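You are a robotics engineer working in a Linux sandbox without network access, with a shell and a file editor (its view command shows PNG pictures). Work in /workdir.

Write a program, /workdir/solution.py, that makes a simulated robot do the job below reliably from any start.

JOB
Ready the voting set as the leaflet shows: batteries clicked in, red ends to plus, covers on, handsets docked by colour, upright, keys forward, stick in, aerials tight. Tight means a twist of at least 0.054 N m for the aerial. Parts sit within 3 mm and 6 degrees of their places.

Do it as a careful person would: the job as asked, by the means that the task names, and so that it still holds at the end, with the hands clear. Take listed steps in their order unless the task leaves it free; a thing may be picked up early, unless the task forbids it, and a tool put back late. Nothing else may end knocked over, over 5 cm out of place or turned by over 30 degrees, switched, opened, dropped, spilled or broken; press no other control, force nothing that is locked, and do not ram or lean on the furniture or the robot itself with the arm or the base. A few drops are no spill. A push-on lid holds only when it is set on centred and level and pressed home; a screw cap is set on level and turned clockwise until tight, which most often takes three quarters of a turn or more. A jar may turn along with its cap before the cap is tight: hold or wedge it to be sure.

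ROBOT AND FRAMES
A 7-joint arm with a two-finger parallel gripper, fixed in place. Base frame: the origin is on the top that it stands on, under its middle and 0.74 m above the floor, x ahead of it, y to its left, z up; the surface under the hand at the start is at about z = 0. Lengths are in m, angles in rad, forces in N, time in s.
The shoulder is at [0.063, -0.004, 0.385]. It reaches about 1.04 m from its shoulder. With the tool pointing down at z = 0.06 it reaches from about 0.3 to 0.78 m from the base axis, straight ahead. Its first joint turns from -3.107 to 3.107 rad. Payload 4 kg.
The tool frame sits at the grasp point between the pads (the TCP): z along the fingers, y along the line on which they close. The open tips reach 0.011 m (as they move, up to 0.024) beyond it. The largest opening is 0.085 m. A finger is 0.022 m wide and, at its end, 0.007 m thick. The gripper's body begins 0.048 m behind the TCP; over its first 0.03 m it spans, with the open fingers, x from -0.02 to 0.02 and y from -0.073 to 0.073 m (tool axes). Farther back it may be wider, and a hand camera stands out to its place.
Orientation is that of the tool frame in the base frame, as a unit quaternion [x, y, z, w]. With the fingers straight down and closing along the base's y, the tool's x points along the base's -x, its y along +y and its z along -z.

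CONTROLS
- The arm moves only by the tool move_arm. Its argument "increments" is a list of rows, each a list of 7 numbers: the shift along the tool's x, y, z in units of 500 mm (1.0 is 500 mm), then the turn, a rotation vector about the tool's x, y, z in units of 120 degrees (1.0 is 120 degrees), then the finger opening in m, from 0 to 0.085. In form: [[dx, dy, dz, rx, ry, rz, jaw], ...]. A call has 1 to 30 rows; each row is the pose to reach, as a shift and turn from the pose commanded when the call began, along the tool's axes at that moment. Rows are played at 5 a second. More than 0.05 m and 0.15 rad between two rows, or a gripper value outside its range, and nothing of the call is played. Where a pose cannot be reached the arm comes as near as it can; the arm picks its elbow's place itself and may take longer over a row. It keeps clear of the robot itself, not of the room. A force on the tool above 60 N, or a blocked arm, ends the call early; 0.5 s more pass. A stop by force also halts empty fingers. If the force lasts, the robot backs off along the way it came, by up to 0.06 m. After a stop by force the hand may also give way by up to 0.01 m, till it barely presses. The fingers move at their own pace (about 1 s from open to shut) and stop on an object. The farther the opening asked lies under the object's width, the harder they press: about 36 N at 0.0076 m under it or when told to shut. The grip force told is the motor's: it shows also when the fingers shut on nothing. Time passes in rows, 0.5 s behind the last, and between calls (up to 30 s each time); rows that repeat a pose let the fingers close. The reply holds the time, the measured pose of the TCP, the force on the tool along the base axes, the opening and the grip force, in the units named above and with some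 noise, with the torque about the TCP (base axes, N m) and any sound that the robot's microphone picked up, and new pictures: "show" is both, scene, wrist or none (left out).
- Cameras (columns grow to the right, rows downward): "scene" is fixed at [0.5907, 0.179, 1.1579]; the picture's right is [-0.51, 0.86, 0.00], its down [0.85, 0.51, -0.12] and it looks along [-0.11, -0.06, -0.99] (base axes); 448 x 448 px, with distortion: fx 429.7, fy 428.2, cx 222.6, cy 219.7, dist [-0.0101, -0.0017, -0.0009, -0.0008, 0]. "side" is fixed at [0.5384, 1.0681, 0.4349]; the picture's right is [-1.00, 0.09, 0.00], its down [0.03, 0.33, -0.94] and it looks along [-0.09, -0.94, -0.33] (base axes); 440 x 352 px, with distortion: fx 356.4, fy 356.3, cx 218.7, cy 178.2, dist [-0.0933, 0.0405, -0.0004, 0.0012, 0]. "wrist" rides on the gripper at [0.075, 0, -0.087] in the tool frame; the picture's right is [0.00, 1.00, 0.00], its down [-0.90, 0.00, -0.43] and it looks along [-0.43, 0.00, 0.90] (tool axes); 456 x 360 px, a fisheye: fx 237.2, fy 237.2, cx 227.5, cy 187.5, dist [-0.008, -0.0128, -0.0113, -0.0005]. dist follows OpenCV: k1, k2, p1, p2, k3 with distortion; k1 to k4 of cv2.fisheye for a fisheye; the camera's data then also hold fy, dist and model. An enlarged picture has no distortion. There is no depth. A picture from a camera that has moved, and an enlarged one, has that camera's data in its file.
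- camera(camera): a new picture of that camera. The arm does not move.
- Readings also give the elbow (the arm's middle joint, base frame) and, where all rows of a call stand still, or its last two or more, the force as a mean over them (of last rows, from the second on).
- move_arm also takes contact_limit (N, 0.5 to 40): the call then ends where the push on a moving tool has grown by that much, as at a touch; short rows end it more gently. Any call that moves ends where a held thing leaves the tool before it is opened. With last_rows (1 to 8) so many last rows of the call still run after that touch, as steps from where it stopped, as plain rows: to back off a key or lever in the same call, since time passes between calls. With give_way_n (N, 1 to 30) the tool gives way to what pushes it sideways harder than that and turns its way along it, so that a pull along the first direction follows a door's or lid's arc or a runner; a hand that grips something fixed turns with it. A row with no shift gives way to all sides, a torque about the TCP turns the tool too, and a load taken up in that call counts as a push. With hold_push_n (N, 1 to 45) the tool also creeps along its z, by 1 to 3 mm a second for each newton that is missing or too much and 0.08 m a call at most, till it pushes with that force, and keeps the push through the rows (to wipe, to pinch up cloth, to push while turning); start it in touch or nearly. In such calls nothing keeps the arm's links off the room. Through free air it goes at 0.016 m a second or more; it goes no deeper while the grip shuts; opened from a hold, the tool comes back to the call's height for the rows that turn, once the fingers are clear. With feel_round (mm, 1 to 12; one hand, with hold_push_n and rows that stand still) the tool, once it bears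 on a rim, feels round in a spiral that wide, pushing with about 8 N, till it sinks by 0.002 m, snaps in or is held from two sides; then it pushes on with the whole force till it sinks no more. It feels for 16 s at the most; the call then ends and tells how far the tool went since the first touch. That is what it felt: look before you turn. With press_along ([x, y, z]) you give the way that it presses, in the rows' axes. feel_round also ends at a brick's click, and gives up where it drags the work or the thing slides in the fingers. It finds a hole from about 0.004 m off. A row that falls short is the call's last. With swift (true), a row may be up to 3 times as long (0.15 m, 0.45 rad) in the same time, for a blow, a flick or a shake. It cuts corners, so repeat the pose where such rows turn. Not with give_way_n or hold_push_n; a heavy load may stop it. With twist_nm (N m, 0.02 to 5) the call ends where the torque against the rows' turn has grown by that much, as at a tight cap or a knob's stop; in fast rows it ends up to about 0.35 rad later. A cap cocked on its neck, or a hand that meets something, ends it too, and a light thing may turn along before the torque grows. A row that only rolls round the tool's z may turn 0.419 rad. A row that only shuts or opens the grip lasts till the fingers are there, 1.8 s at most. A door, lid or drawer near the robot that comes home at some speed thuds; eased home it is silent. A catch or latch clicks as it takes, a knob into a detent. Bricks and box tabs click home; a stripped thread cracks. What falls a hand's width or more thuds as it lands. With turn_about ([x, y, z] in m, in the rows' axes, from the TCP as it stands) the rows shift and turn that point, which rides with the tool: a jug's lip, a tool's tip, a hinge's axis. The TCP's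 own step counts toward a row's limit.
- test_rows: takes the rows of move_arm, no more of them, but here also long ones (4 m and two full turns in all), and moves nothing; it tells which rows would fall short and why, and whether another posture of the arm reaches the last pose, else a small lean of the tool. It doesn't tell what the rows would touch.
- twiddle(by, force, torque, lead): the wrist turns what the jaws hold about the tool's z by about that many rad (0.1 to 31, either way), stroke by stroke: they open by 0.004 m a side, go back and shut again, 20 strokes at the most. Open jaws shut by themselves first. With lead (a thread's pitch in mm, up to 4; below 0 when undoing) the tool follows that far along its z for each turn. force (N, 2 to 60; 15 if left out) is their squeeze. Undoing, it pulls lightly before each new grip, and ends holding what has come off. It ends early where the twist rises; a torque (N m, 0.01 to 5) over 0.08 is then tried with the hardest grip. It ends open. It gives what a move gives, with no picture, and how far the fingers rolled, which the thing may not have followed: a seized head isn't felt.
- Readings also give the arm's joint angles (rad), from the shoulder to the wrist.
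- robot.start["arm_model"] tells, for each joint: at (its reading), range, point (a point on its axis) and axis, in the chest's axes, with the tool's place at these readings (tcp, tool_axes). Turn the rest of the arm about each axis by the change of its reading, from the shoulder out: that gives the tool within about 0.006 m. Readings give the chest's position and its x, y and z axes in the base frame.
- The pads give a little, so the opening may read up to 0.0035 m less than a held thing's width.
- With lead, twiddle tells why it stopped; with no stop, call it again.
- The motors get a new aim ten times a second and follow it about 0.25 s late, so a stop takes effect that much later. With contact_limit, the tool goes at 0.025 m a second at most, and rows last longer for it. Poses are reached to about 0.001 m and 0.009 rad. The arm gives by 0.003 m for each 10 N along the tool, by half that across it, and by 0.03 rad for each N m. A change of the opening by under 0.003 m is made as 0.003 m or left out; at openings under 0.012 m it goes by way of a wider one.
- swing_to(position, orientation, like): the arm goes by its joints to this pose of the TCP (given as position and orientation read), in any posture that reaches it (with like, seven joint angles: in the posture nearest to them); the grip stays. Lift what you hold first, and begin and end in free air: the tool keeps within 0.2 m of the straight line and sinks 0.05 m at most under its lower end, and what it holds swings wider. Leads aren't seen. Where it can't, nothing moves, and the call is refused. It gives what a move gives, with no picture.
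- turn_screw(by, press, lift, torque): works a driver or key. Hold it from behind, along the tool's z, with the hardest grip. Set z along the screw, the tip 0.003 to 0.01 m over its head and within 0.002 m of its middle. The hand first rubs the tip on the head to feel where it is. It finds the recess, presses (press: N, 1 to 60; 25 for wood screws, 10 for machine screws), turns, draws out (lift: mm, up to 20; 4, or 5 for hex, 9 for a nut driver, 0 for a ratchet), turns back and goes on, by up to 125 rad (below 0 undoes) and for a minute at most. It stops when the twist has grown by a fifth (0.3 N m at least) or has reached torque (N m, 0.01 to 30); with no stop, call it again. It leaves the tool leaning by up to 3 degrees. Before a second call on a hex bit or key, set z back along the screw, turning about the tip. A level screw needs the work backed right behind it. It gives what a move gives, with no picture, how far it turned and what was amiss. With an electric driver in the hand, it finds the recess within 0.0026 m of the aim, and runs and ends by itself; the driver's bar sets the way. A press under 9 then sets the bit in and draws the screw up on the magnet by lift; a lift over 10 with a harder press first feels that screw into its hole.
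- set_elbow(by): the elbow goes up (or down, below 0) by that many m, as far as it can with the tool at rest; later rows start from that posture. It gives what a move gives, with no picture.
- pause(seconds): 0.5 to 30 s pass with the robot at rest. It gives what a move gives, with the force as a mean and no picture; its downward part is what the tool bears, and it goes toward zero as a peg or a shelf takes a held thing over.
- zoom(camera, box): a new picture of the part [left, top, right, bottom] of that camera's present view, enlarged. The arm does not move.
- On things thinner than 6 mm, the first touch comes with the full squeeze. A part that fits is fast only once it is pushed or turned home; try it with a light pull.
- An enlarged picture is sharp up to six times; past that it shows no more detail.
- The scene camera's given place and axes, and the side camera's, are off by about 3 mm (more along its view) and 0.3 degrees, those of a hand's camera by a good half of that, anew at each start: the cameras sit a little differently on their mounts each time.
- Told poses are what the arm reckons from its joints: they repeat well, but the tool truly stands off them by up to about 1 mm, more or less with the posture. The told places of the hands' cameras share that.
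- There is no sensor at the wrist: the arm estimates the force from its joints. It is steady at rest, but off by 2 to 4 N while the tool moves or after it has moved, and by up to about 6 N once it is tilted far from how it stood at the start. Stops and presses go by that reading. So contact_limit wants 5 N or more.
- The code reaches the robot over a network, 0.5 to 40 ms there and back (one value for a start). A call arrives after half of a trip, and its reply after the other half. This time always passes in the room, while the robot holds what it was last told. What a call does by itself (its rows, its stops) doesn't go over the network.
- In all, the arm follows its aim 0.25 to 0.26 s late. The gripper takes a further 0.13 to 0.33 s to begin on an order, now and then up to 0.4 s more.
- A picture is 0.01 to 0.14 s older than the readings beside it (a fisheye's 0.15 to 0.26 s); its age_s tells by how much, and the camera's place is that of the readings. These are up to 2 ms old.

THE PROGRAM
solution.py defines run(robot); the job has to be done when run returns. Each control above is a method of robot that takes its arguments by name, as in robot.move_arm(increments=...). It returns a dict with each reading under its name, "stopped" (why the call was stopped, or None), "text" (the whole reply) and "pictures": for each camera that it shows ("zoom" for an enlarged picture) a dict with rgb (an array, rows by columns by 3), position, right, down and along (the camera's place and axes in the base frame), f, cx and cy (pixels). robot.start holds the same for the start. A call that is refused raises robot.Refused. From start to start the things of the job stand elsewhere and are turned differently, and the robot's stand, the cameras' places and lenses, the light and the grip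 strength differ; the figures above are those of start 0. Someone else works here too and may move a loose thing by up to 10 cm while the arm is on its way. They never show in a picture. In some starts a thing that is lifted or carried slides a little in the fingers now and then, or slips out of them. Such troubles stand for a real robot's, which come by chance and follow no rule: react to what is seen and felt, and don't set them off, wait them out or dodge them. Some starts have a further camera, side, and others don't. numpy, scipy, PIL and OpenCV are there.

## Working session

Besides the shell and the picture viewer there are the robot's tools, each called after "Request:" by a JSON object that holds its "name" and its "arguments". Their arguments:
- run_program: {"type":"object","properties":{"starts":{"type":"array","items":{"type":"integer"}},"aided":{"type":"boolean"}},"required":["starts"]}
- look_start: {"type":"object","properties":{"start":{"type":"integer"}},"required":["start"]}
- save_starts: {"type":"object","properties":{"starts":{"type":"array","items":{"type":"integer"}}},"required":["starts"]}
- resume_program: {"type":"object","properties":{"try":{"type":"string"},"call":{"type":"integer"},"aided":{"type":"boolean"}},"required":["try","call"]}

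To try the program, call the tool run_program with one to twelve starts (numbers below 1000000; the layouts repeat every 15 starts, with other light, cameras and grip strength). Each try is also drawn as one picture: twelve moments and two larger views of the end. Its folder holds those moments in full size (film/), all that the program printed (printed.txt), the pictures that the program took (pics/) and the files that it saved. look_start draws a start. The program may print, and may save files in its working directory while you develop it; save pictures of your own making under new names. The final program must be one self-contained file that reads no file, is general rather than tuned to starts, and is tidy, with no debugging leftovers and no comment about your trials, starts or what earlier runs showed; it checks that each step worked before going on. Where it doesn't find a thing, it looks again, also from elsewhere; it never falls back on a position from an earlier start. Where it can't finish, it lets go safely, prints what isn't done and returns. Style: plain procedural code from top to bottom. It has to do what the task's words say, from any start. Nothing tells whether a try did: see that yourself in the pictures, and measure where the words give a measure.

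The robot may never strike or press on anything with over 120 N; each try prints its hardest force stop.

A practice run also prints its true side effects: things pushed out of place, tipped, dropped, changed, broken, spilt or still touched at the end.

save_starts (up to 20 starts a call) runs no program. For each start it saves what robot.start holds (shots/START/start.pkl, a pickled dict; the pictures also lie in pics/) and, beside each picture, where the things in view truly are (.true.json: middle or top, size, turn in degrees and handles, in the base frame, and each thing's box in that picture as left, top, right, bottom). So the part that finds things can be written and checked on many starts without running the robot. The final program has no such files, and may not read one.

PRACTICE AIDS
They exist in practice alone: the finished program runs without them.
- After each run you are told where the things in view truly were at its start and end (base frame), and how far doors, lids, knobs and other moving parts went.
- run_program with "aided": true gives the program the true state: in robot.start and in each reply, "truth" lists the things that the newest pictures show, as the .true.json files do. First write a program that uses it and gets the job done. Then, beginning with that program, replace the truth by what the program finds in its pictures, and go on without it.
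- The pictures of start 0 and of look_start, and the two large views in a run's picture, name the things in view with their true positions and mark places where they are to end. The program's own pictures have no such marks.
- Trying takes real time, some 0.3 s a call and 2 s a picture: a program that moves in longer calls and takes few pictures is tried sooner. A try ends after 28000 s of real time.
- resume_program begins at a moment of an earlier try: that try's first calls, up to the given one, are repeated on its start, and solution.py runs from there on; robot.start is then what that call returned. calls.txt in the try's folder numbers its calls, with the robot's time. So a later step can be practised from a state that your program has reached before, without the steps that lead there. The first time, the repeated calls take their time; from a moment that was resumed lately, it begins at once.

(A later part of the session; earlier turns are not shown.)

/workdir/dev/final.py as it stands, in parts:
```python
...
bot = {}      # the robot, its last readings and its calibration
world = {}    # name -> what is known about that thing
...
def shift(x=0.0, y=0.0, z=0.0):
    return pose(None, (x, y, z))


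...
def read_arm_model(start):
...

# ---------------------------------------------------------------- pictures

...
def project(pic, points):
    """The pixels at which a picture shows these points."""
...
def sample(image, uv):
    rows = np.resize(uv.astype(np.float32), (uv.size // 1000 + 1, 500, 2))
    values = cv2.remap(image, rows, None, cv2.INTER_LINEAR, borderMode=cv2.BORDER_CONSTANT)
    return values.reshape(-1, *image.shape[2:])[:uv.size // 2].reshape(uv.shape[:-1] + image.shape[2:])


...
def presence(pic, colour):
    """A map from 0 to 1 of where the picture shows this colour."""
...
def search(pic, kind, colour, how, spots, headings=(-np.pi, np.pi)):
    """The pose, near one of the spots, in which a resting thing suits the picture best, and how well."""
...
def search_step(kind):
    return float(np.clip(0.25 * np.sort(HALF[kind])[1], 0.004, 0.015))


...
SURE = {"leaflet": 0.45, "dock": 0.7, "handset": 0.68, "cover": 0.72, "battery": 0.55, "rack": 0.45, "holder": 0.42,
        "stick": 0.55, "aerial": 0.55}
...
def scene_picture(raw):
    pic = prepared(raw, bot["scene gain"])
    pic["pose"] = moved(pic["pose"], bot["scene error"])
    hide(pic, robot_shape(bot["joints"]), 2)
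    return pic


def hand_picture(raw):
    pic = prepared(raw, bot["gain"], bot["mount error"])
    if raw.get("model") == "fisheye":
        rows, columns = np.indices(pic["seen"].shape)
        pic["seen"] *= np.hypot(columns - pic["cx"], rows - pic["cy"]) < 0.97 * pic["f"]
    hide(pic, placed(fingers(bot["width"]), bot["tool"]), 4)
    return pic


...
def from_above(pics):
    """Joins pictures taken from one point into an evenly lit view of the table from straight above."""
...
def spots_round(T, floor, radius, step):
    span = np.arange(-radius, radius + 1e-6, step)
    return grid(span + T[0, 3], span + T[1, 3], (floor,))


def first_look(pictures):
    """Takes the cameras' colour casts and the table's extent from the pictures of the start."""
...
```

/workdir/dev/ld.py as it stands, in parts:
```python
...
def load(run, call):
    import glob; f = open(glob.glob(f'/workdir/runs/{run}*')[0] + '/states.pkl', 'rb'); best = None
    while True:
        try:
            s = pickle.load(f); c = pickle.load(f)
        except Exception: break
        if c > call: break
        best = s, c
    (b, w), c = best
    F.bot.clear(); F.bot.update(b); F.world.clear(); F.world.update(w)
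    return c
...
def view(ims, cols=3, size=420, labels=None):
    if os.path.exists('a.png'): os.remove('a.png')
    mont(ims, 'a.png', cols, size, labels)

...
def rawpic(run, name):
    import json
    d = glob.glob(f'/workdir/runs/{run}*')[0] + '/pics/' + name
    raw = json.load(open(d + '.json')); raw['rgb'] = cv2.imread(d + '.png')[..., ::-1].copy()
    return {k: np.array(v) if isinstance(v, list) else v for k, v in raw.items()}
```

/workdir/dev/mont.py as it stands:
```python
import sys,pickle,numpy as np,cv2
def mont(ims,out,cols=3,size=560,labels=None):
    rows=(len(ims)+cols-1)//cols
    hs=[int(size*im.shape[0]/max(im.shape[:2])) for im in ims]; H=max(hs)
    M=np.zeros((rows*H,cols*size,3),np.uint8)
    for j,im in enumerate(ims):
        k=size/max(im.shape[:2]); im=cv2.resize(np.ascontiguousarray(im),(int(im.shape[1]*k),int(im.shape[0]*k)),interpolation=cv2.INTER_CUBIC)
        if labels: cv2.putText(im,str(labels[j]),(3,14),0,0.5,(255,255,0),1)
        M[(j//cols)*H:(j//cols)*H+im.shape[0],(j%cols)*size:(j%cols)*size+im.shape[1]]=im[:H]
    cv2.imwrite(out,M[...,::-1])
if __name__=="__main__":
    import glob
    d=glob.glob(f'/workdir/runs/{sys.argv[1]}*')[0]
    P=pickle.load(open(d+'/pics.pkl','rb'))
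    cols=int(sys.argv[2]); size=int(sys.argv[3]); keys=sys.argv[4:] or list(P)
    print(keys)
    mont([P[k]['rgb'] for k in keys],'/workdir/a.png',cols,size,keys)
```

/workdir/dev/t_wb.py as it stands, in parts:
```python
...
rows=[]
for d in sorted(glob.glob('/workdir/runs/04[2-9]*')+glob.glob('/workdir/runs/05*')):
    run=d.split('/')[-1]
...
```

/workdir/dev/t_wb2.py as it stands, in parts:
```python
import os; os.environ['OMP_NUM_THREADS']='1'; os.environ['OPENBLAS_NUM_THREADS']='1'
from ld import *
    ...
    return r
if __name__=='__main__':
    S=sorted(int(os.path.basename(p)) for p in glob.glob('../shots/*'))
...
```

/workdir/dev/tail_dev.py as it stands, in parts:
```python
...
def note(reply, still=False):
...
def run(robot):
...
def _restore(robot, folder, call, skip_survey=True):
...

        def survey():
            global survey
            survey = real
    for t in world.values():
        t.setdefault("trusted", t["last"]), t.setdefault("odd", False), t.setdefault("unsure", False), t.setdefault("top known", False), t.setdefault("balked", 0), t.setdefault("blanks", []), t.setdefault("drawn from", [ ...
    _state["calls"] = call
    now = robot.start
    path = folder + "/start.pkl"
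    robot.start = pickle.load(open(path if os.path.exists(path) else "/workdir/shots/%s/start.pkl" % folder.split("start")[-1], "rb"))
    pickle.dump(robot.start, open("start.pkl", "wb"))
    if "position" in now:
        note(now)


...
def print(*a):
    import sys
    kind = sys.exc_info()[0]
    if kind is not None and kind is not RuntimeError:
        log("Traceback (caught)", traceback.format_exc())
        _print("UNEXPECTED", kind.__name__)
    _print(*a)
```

View /workdir/dev/a.png

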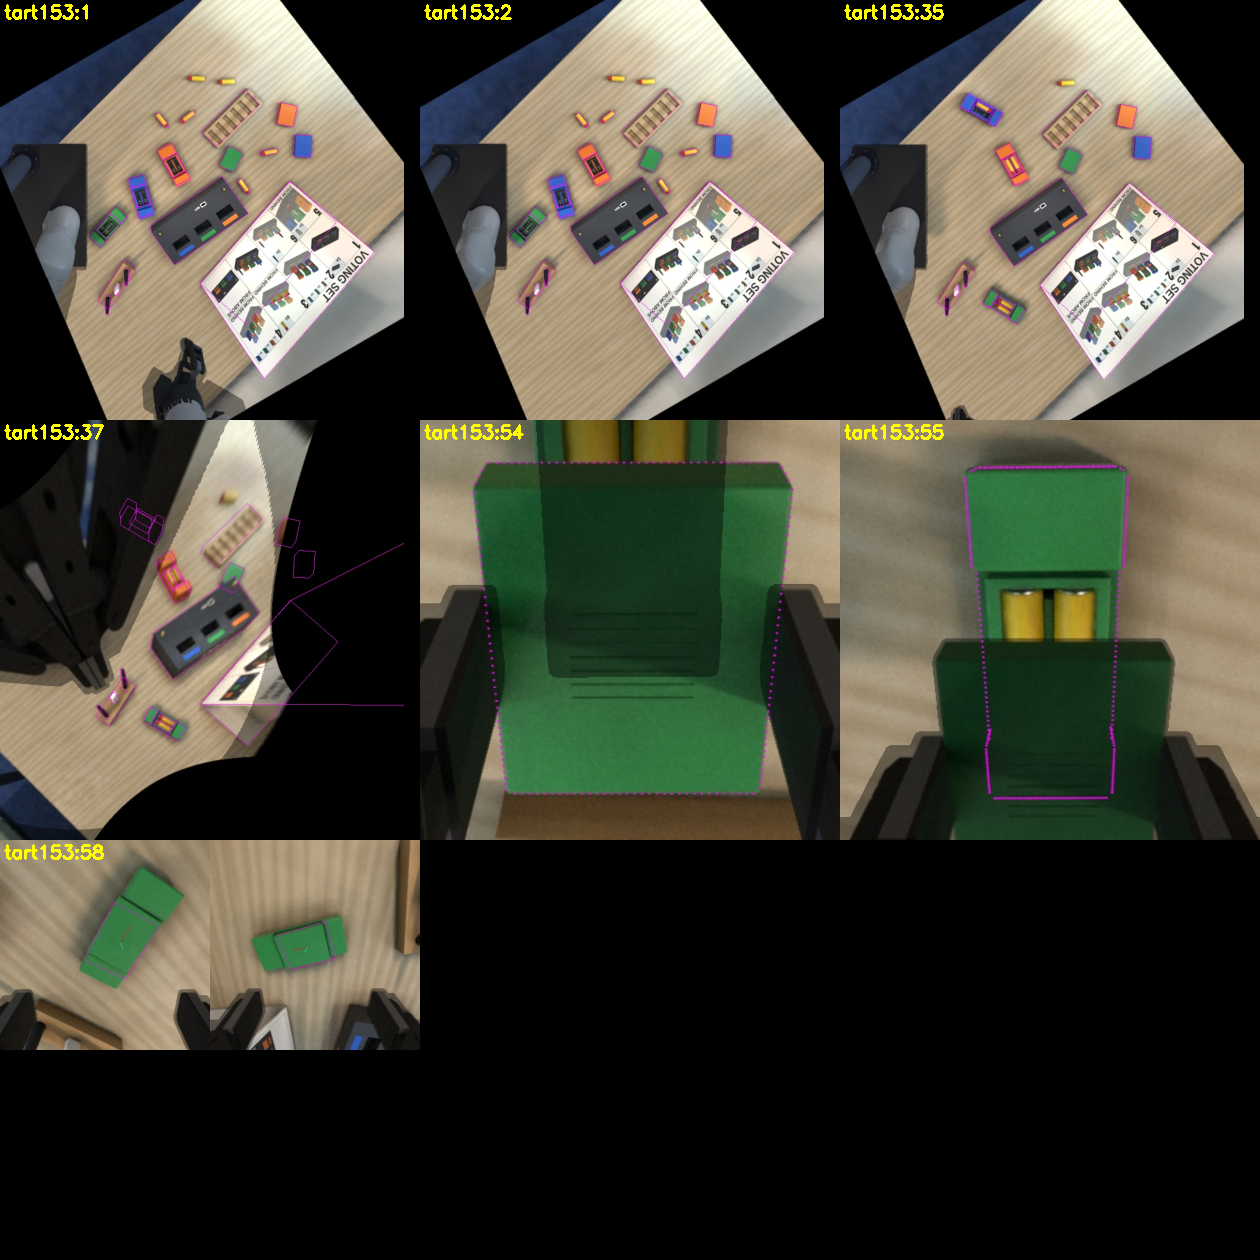

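```bash
cd /workdir/dev; cat > t_marg.py <<'E'
import os; os.environ['OMP_NUM_THREADS']='1'; os.environ['OPENBLAS_NUM_THREADS']='1'
from ld import *
import json, multiprocessing as mp
cv2.setNumThreads(1)
def truth(lay):
    d=json.load(open(f'../shots/{lay}/pics/000_scene.true.json')); return d if isinstance(d,list) else d['things']
def first_view(run):
    d=glob.glob(f'/workdir/runs/{run}*')[0]
    zs=sorted(os.path.basename(p)[:-4] for p in glob.glob(d+'/pics/*_zoom.png'))[:4]
    load(run,int(zs[0][:3])+3)
    st=pickle.load(open(d+'/start.pkl','rb')); q=F.bot['joints']
    F.bot.update({"gain":1.0,"scene gain":1.0,"scene error":np.zeros(3),"mount error":F.LEVEL}); F.note(st); F.first_look(st['pictures']); F.bot['joints']=q
    return F.from_above([F.scene_picture(rawpic(run,z)) for z in zs])
def one(run):
    try: pic=first_view(run)
    except Exception as e: return run,repr(e)
    out=[]
    for t in truth(int(run.split('start')[1])%15):
        k=next((k for k in ('cover','battery','handset','dock') if k in t['name']),None)
        if not k: continue
        col={'battery':'yellow','dock':'dark'}.get(k,t['name'].split()[0])
        T,s=F.search(pic,k,col,F.LEVEL,F.spots_round(F.shift(*t['centre']),0,0.02,F.search_step(k)))
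        out.append((round(s-F.SURE[k],2),k,col,np.round(t['centre'][:2],2).tolist(),round(float(F.sample(pic['seen'],F.project(pic,np.array([t['centre']])))[0]),1)))
    return run,sorted(out)
if __name__=='__main__':
    runs=[os.path.basename(p) for p in sorted(glob.glob('/workdir/runs/04[4689]*')+glob.glob('/workdir/runs/05*'))]
    R=mp.Pool(2).map(one,runs)
    print([r for r in R if isinstance(r[1],str)][:3])
    A=sorted((o,r) for r,out in R if not isinstance(out,str) for o in out)
    for a in A[:16]: print(a)
    for k in ('cover','battery','handset','dock'): print(k,np.percentile([o[0] for o,r in A if o[1]==k],[1,5,50]))
E
time python3 t_marg.py
```

```text
[]
((-0.72, 'cover', 'blue', [0.31, 0.18], 0.0), '044_start19')
((-0.72, 'cover', 'green', [0.48, -0.04], 0.0), '044_start35')
((-0.72, 'cover', 'green', [0.48, 0.06], 0.0), '044_start19')
((-0.72, 'cover', 'green', [0.48, 0.06], 0.0), '050_start139')
((-0.72, 'cover', 'orange', [0.48, 0.2], 0.0), '044_start19')
((-0.72, 'cover', 'orange', [0.48, 0.2], 0.0), '049_start124')
((-0.72, 'cover', 'orange', [0.48, 0.2], 0.0), '050_start139')
((-0.7, 'dock', 'dark', [0.66, -0.17], 0.0), '044_start35')
((-0.68, 'handset', 'blue', [0.23, 0.02], 0.0), '051_start160')
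((-0.68, 'handset', 'blue', [0.29, 0.04], 0.0), '046_start108')
((-0.68, 'handset', 'green', [0.18, -0.05], 0.0), '046_start108')
((-0.68, 'handset', 'green', [0.2, 0.05], 0.0), '051_start158')
((-0.68, 'handset', 'green', [0.23, -0.0], 0.0), '050_start146')
((-0.68, 'handset', 'green', [0.26, 0.17], 0.0), '049_start127')
((-0.68, 'handset', 'orange', [0.29, 0.12], 0.0), '048_start115')
((-0.68, 'handset', 'orange', [0.37, 0.39], 0.0), '049_start127')
cover [-0.72   0.051  0.28 ]
battery [-0.55        0.368       0.44999999]
handset [-0.68       -0.4495      0.31999999]
dock [-0.3114      0.0515      0.30000001]
real	0m47.149s
user	1m22.752s
sys	0m3.774s
```

```bash
cd /workdir/dev; sed -i 's/int(zs\[0\]\[:3\])+3/int(zs[0][:3])+2/; s/for o in out)$/for o in out if o[-1]>0.5)/' t_marg.py; python3 t_marg.py
```

```text
[]
((np.float32(-0.43), 'battery', 'yellow', [0.39, 0.22], 0.7), '046_start109')
((np.float32(0.03), 'handset', 'green', [0.1, -0.2], 1.0), '050_start145')
((np.float32(0.12), 'handset', 'green', [0.67, -0.4], 1.0), '044_start50')
((np.float32(0.13), 'dock', 'dark', [0.67, -0.14], 1.0), '044_start19')
((np.float32(0.17), 'cover', 'blue', [0.31, 0.18], 1.0), '046_start109')
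((np.float32(0.2), 'handset', 'green', [0.26, 0.17], 1.0), '049_start127')
((np.float32(0.21), 'handset', 'green', [0.13, -0.15], 1.0), '048_start119')
((np.float32(0.22), 'dock', 'dark', [0.67, -0.14], 1.0), '044_start49')
((np.float32(0.24), 'cover', 'blue', [0.82, 0.38], 1.0), '048_start112')
((np.float32(0.24), 'handset', 'green', [0.15, -0.15], 1.0), '048_start121')
((np.float32(0.25), 'dock', 'dark', [0.48, 0.01], 1.0), '050_start141')
((np.float32(0.25), 'dock', 'dark', [0.67, -0.14], 1.0), '049_start124')
((np.float32(0.26), 'cover', 'blue', [0.31, 0.18], 1.0), '051_start154')
((np.float32(0.26), 'dock', 'dark', [0.48, 0.01], 1.0), '049_start126')
((np.float32(0.26), 'dock', 'dark', [0.48, 0.01], 1.0), '051_start156')
((np.float32(0.26), 'dock', 'dark', [0.53, -0.01], 1.0), '051_start158')
cover [0.26039999 0.28       0.28      ]
battery [0.43000001 0.44       0.44999999]
handset [0.1984     0.31       0.31999999]
dock [0.1903     0.2535     0.30000001]
```

```bash
cd /workdir/dev; cat > t_tab.py <<'E'
from t_marg import *
def top(s):
    st=pickle.load(open(f'../shots/{s}/start.pkl','rb'))
    F.world.clear(); F.bot.clear()
    F.bot.update({"holds": None, "snaps": 0, "jaw": 0.085,"gain": 1.0, "scene gain": 1.0, "mount error": F.LEVEL, "scene error": np.zeros(3)})
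    F.note(st); F.read_arm_model(st); F.first_look(st['pictures'])
    return F.from_above([F.scene_picture(st['pictures']['scene'])])
def marg(s):
    pic=top(s); D=cv2.distanceTransform(pic['table'].astype(np.uint8),cv2.DIST_L2,3)-cv2.distanceTransform(1-pic['table'].astype(np.uint8),cv2.DIST_L2,3)
    d=json.load(open(f'../shots/{s}/pics/000_scene.true.json')); d=d if isinstance(d,list) else d['things']
    C=np.array([t['centre'] for t in d]); m=F.sample(D,F.project(pic,C))*1.5
    return round(float(m.min())),s,d[m.argmin()]['name'],round(float(pic['table'].sum()*0.0015**2),2)
def im(pic):
    a=np.clip(pic['image'],0,255).astype(np.uint8).copy()
    w=F.presence(pic,'table')>0.5; a[~w]=(a[~w]*[0.8,0.6,1]).astype(np.uint8)
    cv2.drawContours(a,cv2.findContours(pic['table'].astype(np.uint8),0,1)[0],-1,(255,0,0),3); return a
if __name__=='__main__':
    S=sorted(int(os.path.basename(p)) for p in glob.glob('../shots/*'))
    R=sorted(mp.Pool(2).map(marg,S)); print(R[:14]); print(sorted(R,key=lambda r:r[3])[:8])
    L=[r[1] for r in R[:6]]+[5001,5002]
    view([im(first_view('051_start153'))]+[im(top(s)) for s in L],3,420,['153']+[str(s) for s in L])
E
time python3 t_tab.py
```

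```text
[(-45, 5034, 'blue battery cover', 0.94), (-45, 5068, 'aerial', 0.74), (-26, 5088, 'battery', 0.91), (-24, 5038, 'aerial', 0.75), (-18, 5023, 'green voting handset', 0.86), (-17, 5078, 'battery', 0.77), (-15, 5055, 'aerial', 0.8), (-11, 13, 'aerial', 0.84), (-11, 14, 'aerial', 0.77), (-10, 5070, 'aerial', 0.81), (-7, 2005, 'aerial', 0.88), (-5, 5, 'battery', 0.79), (9, 5053, 'aerial', 0.8), (11, 20, 'battery', 0.68)]
[(11, 20, 'battery', 0.68), (47, 5074, 'orange battery cover', 0.7), (34, 5051, 'aerial', 0.73), (-45, 5068, 'aerial', 0.74), (97, 5059, 'orange battery cover', 0.74), (-24, 5038, 'aerial', 0.75), (43, 5093, 'aerial', 0.76), (-17, 5078, 'battery', 0.77)]
real	0m53.485s
user	1m33.367s
sys	0m4.282s
```

View /workdir/dev/a.png

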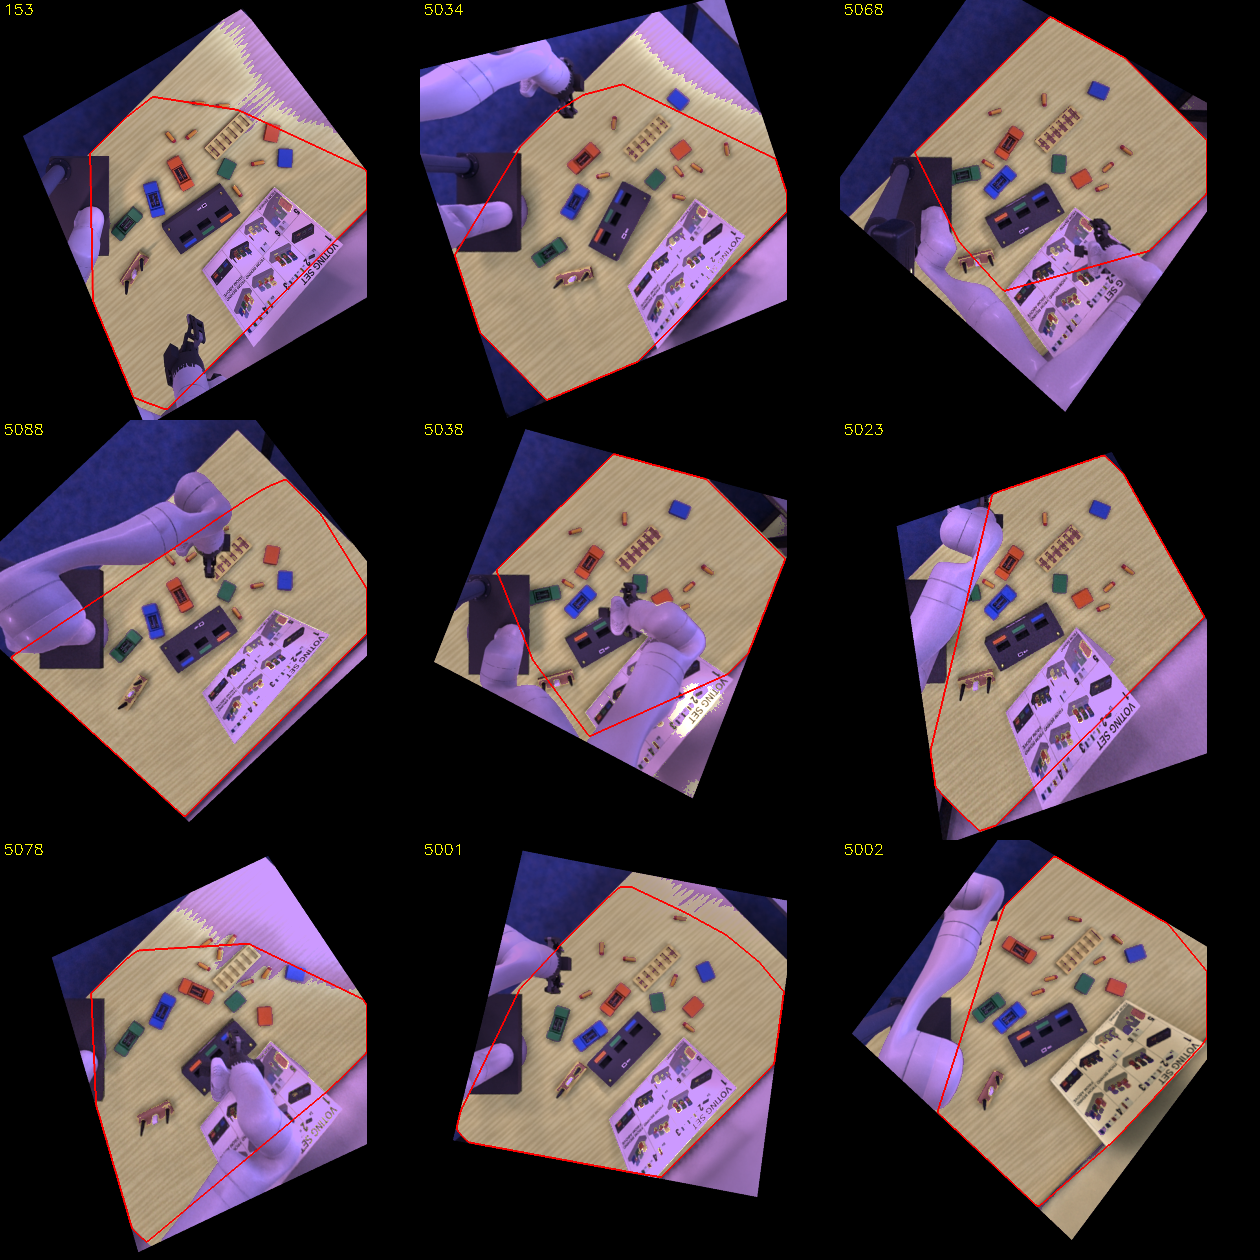

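```bash
cd /workdir/dev; wc -l p*.py; cat p3_vision.py
```

```text
   200 p1_geometry.py
    87 p2_arm.py
   283 p3_vision.py
   313 p4_space.py
   269 p5_plans.py
   462 p6_looking.py
   291 p6b_fallen.py
   296 p7_handling.py
   346 p8_job.py
  2547 total


# ---------------------------------------------------------------- pictures

CAMERA_MOUNT = shift(0.0751, 0, -0.0867) @ turn(Y, -0.4446) @ turn(Z, 90 * DEG)
WOOD = np.array([175.0, 155.0, 125.0])
HUES = {"orange": (23, 18), "green": (135, 56), "blue": (221, 31), "yellow": (51, 15), "red": (0, 15),
        "tan": (33, 16), "brass": (42, 15)}


def camera_pose(pic):
    return pose(np.stack([pic["right"], pic["down"], pic["along"]], 1), pic["position"])


def project(pic, points):
    """The pixels at which a picture shows these points."""
    x, y, z = np.moveaxis(apply(inverse(pic["pose"]), points), -1, 0)
    d = pic.get("dist")
    if d is not None and pic["model"] == "fisheye":
        r = np.hypot(x, y) + 1e-12
        t = np.minimum(np.arctan2(r, z), 1.3)
        k = t * (1 + d[0] * t ** 2 + d[1] * t ** 4 + d[2] * t ** 6 + d[3] * t ** 8) / r
        u, v = x * k, y * k
    else:
        u, v = x / np.maximum(z, 0.005), y / np.maximum(z, 0.005)
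        if d is not None:
            rr = np.minimum(u * u + v * v, 1.5)
            k = 1 + d[0] * rr + d[1] * rr ** 2 + d[4] * rr ** 3
            u, v = (u * k + 2 * d[2] * u * v + d[3] * (rr + 2 * u * u),
                    v * k + 2 * d[3] * u * v + d[2] * (rr + 2 * v * v))
    return np.stack([pic["cx"] + pic["f"] * u, pic["cy"] + pic.get("fy", pic["f"]) * v], -1)


def sample(image, uv):
    rows = np.resize(uv.astype(np.float32), (uv.size // 1000 + 1, 500, 2))
    values = cv2.remap(image, rows, None, cv2.INTER_LINEAR, borderMode=cv2.BORDER_CONSTANT)
    return values.reshape(-1, *image.shape[2:])[:uv.size // 2].reshape(uv.shape[:-1] + image.shape[2:])


def prepared(raw, gain=1.0, mount_error=LEVEL):
    """A picture with its camera's pose corrected and its colour cast taken out."""
    pic = dict(raw)
    pic["pose"] = camera_pose(raw) @ mount_error
    pic["sharp"] = raw["rgb"].astype(np.float32) * np.float32(gain)
    pic["image"] = cv2.GaussianBlur(pic["sharp"], (0, 0), 0.7)
    pic["hsv"] = cv2.cvtColor(pic["image"] + 3, cv2.COLOR_RGB2HSV)
    pic["seen"] = np.ones(raw["rgb"].shape[:2], np.float32)
    pic["maps"] = {}
    return pic


def table_gain(pic, spots):
    """Gains that give the table its usual tone, from spots on it most of which are bare."""
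    uv = project(pic, spots)
    uv = uv[sample(pic["seen"], uv) > 0.99]
    return WOOD / np.median(sample(pic["image"], uv), 0) if len(uv) > 20 else np.ones(3)


def white_balance(rgb):
    """The same for a roughly balanced picture, in which the table is the commonest warm colour."""
    pixels = rgb.reshape(-1, 3)[::5].astype(float)
    warm = pixels[(pixels[:, 0] > 1.15 * pixels[:, 2]) & (pixels[:, 1] > 1.05 * pixels[:, 2]) & (pixels[:, 0] > 45)]
    return WOOD / np.median(warm, 0) if len(warm) > 100 else np.ones(3)


def within(values, low, high, soft):
    return np.clip(np.minimum(values - low, high - values) / soft + 0.5, 0, 1)


def likeness(pic, colour):
    """A map that falls off where this colour ends."""
    if colour not in pic["maps"]:
        hue, sat, value = cv2.split(pic["hsv"])
        if colour in HUES:
            middle, reach = HUES[colour]
            m = sat * within((hue - middle + 180) % 360 - 180, -reach, reach, 8) * np.clip(value / 25 - 0.6, 0, 1)
        elif colour == "battery":
            m = sat * np.clip(value / 25 - 0.6, 0, 1) * within(np.abs((hue + 157) % 360 - 180), 14, 42, 6)
        elif colour == "white":
            m = np.clip(1 - 2 * sat, 0, 1) * np.clip(value / 120, 0, 1)
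        elif colour == "pale":
            m = 0.5 * np.log(value * (1 - sat) + 10)
        else:
            m = np.log(value + 10) * (0.5 if colour == "bright" else -0.5)
        pic["maps"][colour] = m.astype(np.float32)
    return pic["maps"][colour]


def disc(radius):
    return cv2.getStructuringElement(cv2.MORPH_ELLIPSE, (2 * radius + 1, 2 * radius + 1))


def presence(pic, colour):
    """A map from 0 to 1 of where the picture shows this colour."""
    if (colour, "is") not in pic["maps"]:
        hue, sat, value = cv2.split(pic["hsv"])
        if colour == "table":
            m = within(hue, 20, 58, 8) * within(sat, 0.16, 0.42, 0.04) * within(value, 60, 999, 20)
        elif colour == "tan":
            m = within(hue, 22, 42, 4) * within(sat, 0.37, 0.66, 0.08) * within(value, 45, 999, 20)
        elif colour == "white":
            m = within(sat, -1, 0.18, 0.06) * within(value, 90, 999, 30)
        elif colour == "dark":
            m = within(sat, -1, 0.42, 0.1) * within(value, -99, 105, 30) * (1 - presence(pic, "table"))
        elif colour == "print":
            paper = cv2.morphologyEx(pic["image"][..., 2], cv2.MORPH_CLOSE, disc(12))
            marks = (pic["image"][..., 2] < 0.8 * paper) & (sat < 0.3) & (paper > 110) & (pic["seen"] > 0)
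            m = cv2.morphologyEx(marks.astype(np.uint8), cv2.MORPH_CLOSE, disc(28))
        else:
            m = within(likeness(pic, colour), {"green": 0.33, "blue": 0.42}.get(colour, 0.52), 9, 0.16)
        pic["maps"][colour, "is"] = m.astype(np.float32)
    return pic["maps"][colour, "is"]


def draw(pic, shape, grow=0.0):
    """The pixels that a shape (in the base frame) covers, grown by so many pixels."""
    mask = np.zeros(pic["image"].shape[:2], np.uint8)
    for points, r in shape:
        points = points[(points - pic["pose"][:3, 3]) @ pic["pose"][:3, 2] > 0.01]
        if not len(points):
            continue
        depth = np.median(np.linalg.norm(points - pic["pose"][:3, 3], axis=1))
        hull = cv2.convexHull(np.round(np.clip(project(pic, points), -3000, 3000) * 8).astype(np.int32))
        cv2.fillConvexPoly(mask, hull, 1, shift=3)
        edge = int(round(2 * (grow + r * pic["f"] / depth)))
        if edge > 1:
            cv2.polylines(mask, [hull], True, 1, edge, shift=3)
    return mask


def outline(pic, shape, T):
    """Points on a shape's outline (in its own frame), their outward normals and rounding in pixels."""
    parts = placed(shape, T)
    found = []
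    for k, ((own, r), (points, _)) in enumerate(zip(shape, parts)):
        uv = project(pic, points)
        ring = cv2.convexHull(uv.astype(np.float32), returnPoints=False).ravel()
        a, b = ring, np.roll(ring, -1)
        step = uv[b] - uv[a]
        length = np.linalg.norm(step, axis=1) + 1e-9
        ends = np.cumsum(length)
        s = np.arange(1.0, ends[-1], max(2.0, ends[-1] / 160))
        i = np.searchsorted(ends, s)
        t = 1 - (ends[i] - s) / length[i]
        spots = own[a[i]] + t[:, None] * (own[b[i]] - own[a[i]])
        seen = apply(T, spots)
        at = project(pic, seen)
        normal = step[i, ::-1] * [1, -1] / length[i, None]
        normal *= np.sign(np.sum((at - uv[ring].mean(0)) * normal, 1))[:, None]
        bulge = r * pic["f"] / np.linalg.norm(seen - pic["pose"][:3, 3], axis=1)
        free = np.ones(len(s), bool)
        if len(shape) > 1 and len(s):
            others = draw(pic, parts[:k] + parts[k + 1:]).astype(np.float32)
            free = sample(others, at + normal * (bulge[:, None] + 2.5)) < 0.3
        found.append(np.column_stack([spots, normal, bulge])[free])
    found = np.vstack(found)
    return found[:, :3], found[:, 3:5], found[:, 5]


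def find_edges(pic, colour, at, normal, reach):
    """How far along each normal the colour ends, and whether it clearly does."""
    s = np.arange(-reach - 2.0, reach + 2.01, 0.5)
    line = at[:, None] + s[None, :, None] * normal[:, None]
    side = normal[:, None, ::-1] * [1, -1]
    m, rgb = (sum(sample(image, line + k * side) for k in (-1, 0, 1)) / 3
              for image in (likeness(pic, colour), pic["image"]))
    fall = np.maximum(m[:, :-8] - m[:, 8:], 0)
    contrast = np.linalg.norm(rgb[:, 3:-5] - rgb[:, 5:-3], axis=2)
    rows = np.arange(len(at))
    k = np.argmax(fall * np.sqrt(contrast) * (1 - 0.4 * (s[4:-4] / reach) ** 2), 1)
    near = np.clip(k[:, None] + np.arange(-2, 3), 0, fall.shape[1] - 1)
    k = np.clip(near[rows, np.argmax(contrast[rows[:, None], near], 1)], 1, fall.shape[1] - 2)
    a, b, c = (contrast[rows, k + j] for j in (-1, 0, 1))
    offset = s[4 + k] + 0.5 * np.clip(0.5 * (c - a) / np.maximum(2 * b - a - c, 1e-6), -1, 1)
    return offset, (fall[rows, k] > 0.08) & (b > 3)


def fit(layers, T, slack, axes=LEVEL, reaches=(12, 7, 4, 2.5, 2)):
    """Moves a model until its outline lies on the edges in one or more pictures.

    layers lists (picture, shape, colour); slack tells how far the pose may stray along and about
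    the given axes. Returns the pose and the share of the visible outline that lies on edges.
    """
    axes, slack = axes[:3, :3], np.maximum(slack, 1e-7)
    total, share = np.zeros(6), 0.0
    for reach in reaches:
        found, count = [], 0
        for pic, shape, colour in layers:
            spots, normal, bulge = outline(pic, shape, T)
            if len(spots):
                at = project(pic, apply(T, spots)) + normal * bulge[:, None]
                visible = sample(pic["seen"][5:-5, 5:-5], at - 5) > 0.9
                offset, clear = find_edges(pic, colour, at, normal, reach)
                goal, k = np.sum(at * normal, 1) + offset - bulge, visible & clear
                found.append((pic, spots[k], normal[k], goal[k]))
                count += visible.sum()
        if sum(len(goal) for *_, goal in found) < 12:
            return T, 0.0
        for scale in (reach / 2, reach / 3, reach / 4, reach / 4):
            rows = []
            for pic, spots, normal, goal in found:
                points = apply(T, spots)
                along = np.sum(project(pic, points + 1e-5 * np.eye(4, 3)[:, None]) * normal, 2)
                slope = (along[:3] - along[3]).T / 1e-5
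                rows.append(np.column_stack([slope @ axes, np.cross(points - T[:3, 3], slope) @ axes, goal - along[3]]))
            J, miss = np.vstack(rows)[:, :6] * slack, np.vstack(rows)[:, 6]
            w = 0.5 / (1 + (miss / scale) ** 2) ** 2
            step = np.linalg.solve(J.T @ (J * w[:, None]) + np.eye(6), J.T @ (w * miss) - total / slack) * slack
            total += step
            T = pose(turn(axes @ step[3:])[:3, :3] @ T[:3, :3], T[:3, 3] + axes @ step[:3])
        share = np.sum(np.abs(miss) < 1.2) / max(count, 30)
    return T, share


def hide(pic, shape, grow=3):
    """Marks what a shape (in the base frame) covers as not to be looked at."""
    pic["seen"] = pic["seen"] * (1 - draw(pic, shape, grow))


def level_of(pic, image, points):
    """The mean of a map over the last but one axis of the points, as far as they are seen, and the seen share."""
    uv = project(pic, points)
    seen = sample(pic["seen"], uv)
    return np.sum(sample(image, uv) * seen, -1) / np.maximum(seen.sum(-1), 1), seen.mean(-1)


def probes(kind, colour, how):
    """Where a thing resting at the origin shows which colour, and the rings round it that do not."""
    x, y, z = np.abs(how[:3, :3]) @ HALF[kind]
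    inside = [(rectangle(x - min(0.003, x / 2), y - min(0.003, y / 2), 2 * z), colour)]
    rings = [rectangle(x + 0.006, y + 0.006, level) for level in (0, 2 * z)]
    if kind == "battery":
        inside = [(grid(range(-21, 12, 4), (-4, 0, 4), (11,)) * MM, "yellow"),
                  (grid((17, 20), (-3, 3), (11,)) * MM, "red")]
    elif kind == "leaflet":
        inside = [(apply(SHEET, grid(range(-180, 181, 40), range(-130, 131, 37), (0,)) * MM), colour)]
        rings = [apply(SHEET, rectangle(0.215, 0.156, 0, 60))]
    elif kind in ("stick", "aerial") and z > y and z > x:
        inside = [(grid((-2 * MM, 2 * MM), (0,), np.linspace(0.7 * z, 1.9 * z, 8)), colour)]
        rings = [rectangle(x + 0.006, y + 0.006, level, 16) for level in (0.6 * z, 2 * z)]
    return inside, rings


def match(pic, colour, inside, rings, spots, yaw):
    """How well the picture shows a thing, given by its probes, at each spot."""
    levels = [level_of(pic, presence(pic, c), spots[:, None] + apply(turn(Z, yaw), points)) for points, c in inside]
    beyond = []
    for ring in rings:
        uv = project(pic, spots[:, None] + apply(turn(Z, yaw), ring))
        beyond.append(sample(presence(pic, colour), uv) * sample(pic["seen"], uv))
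    return np.mean([level * np.minimum(1, seen / 0.7) for level, seen in levels], 0) - np.min(beyond, 0).mean(1)


def search(pic, kind, colour, how, spots, headings=(-np.pi, np.pi)):
    """The pose, near one of the spots, in which a resting thing suits the picture best, and how well."""
    inside, rings = probes(kind, colour, how)
    points, step = inside[0][0], search_step(kind)
    yaws = np.arange(*headings, 2 * np.pi / (5 * np.abs(points[:, :2]).max() // step + 8))
    cloud = np.array([apply(turn(Z, 2.4 * k), point) for k, point in enumerate(points[:32])])
    hint = np.prod(level_of(pic, presence(pic, colour), spots[:, None] + cloud), 0)
    spots = spots[np.argsort(-hint)[:min(2000, np.sum(hint > 0.08))]]
    best, score = None, 0.0
    for _ in range(3 if len(spots) else 0):
        for yaw in yaws:
            value = match(pic, colour, inside, rings, spots, yaw)
            if kind == "leaflet":
                value -= spots @ turn(Z, yaw)[:3, 1] < 0.1
            if value.max() > score:
                best, score = (spots[value.argmax()], yaw), value.max()
        if best is None:
            break
        step /= 2.5
        spots = best[0] + grid(range(-2, 3), range(-2, 3), (0,)) * step
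        yaws = best[1] + np.arange(-2, 3) * (yaws[1] - yaws[0]) / 2.5
    return (None, 0.0) if best is None else (resting(kind, how, *best[0], best[1]), score)


def search_step(kind):
    return float(np.clip(0.25 * np.sort(HALF[kind])[1], 0.004, 0.015))


def resting(kind, how, x, y, floor, yaw):
    return flat(x, y, floor + np.abs(how[2, :3]) @ HALF[kind], yaw) @ how
```

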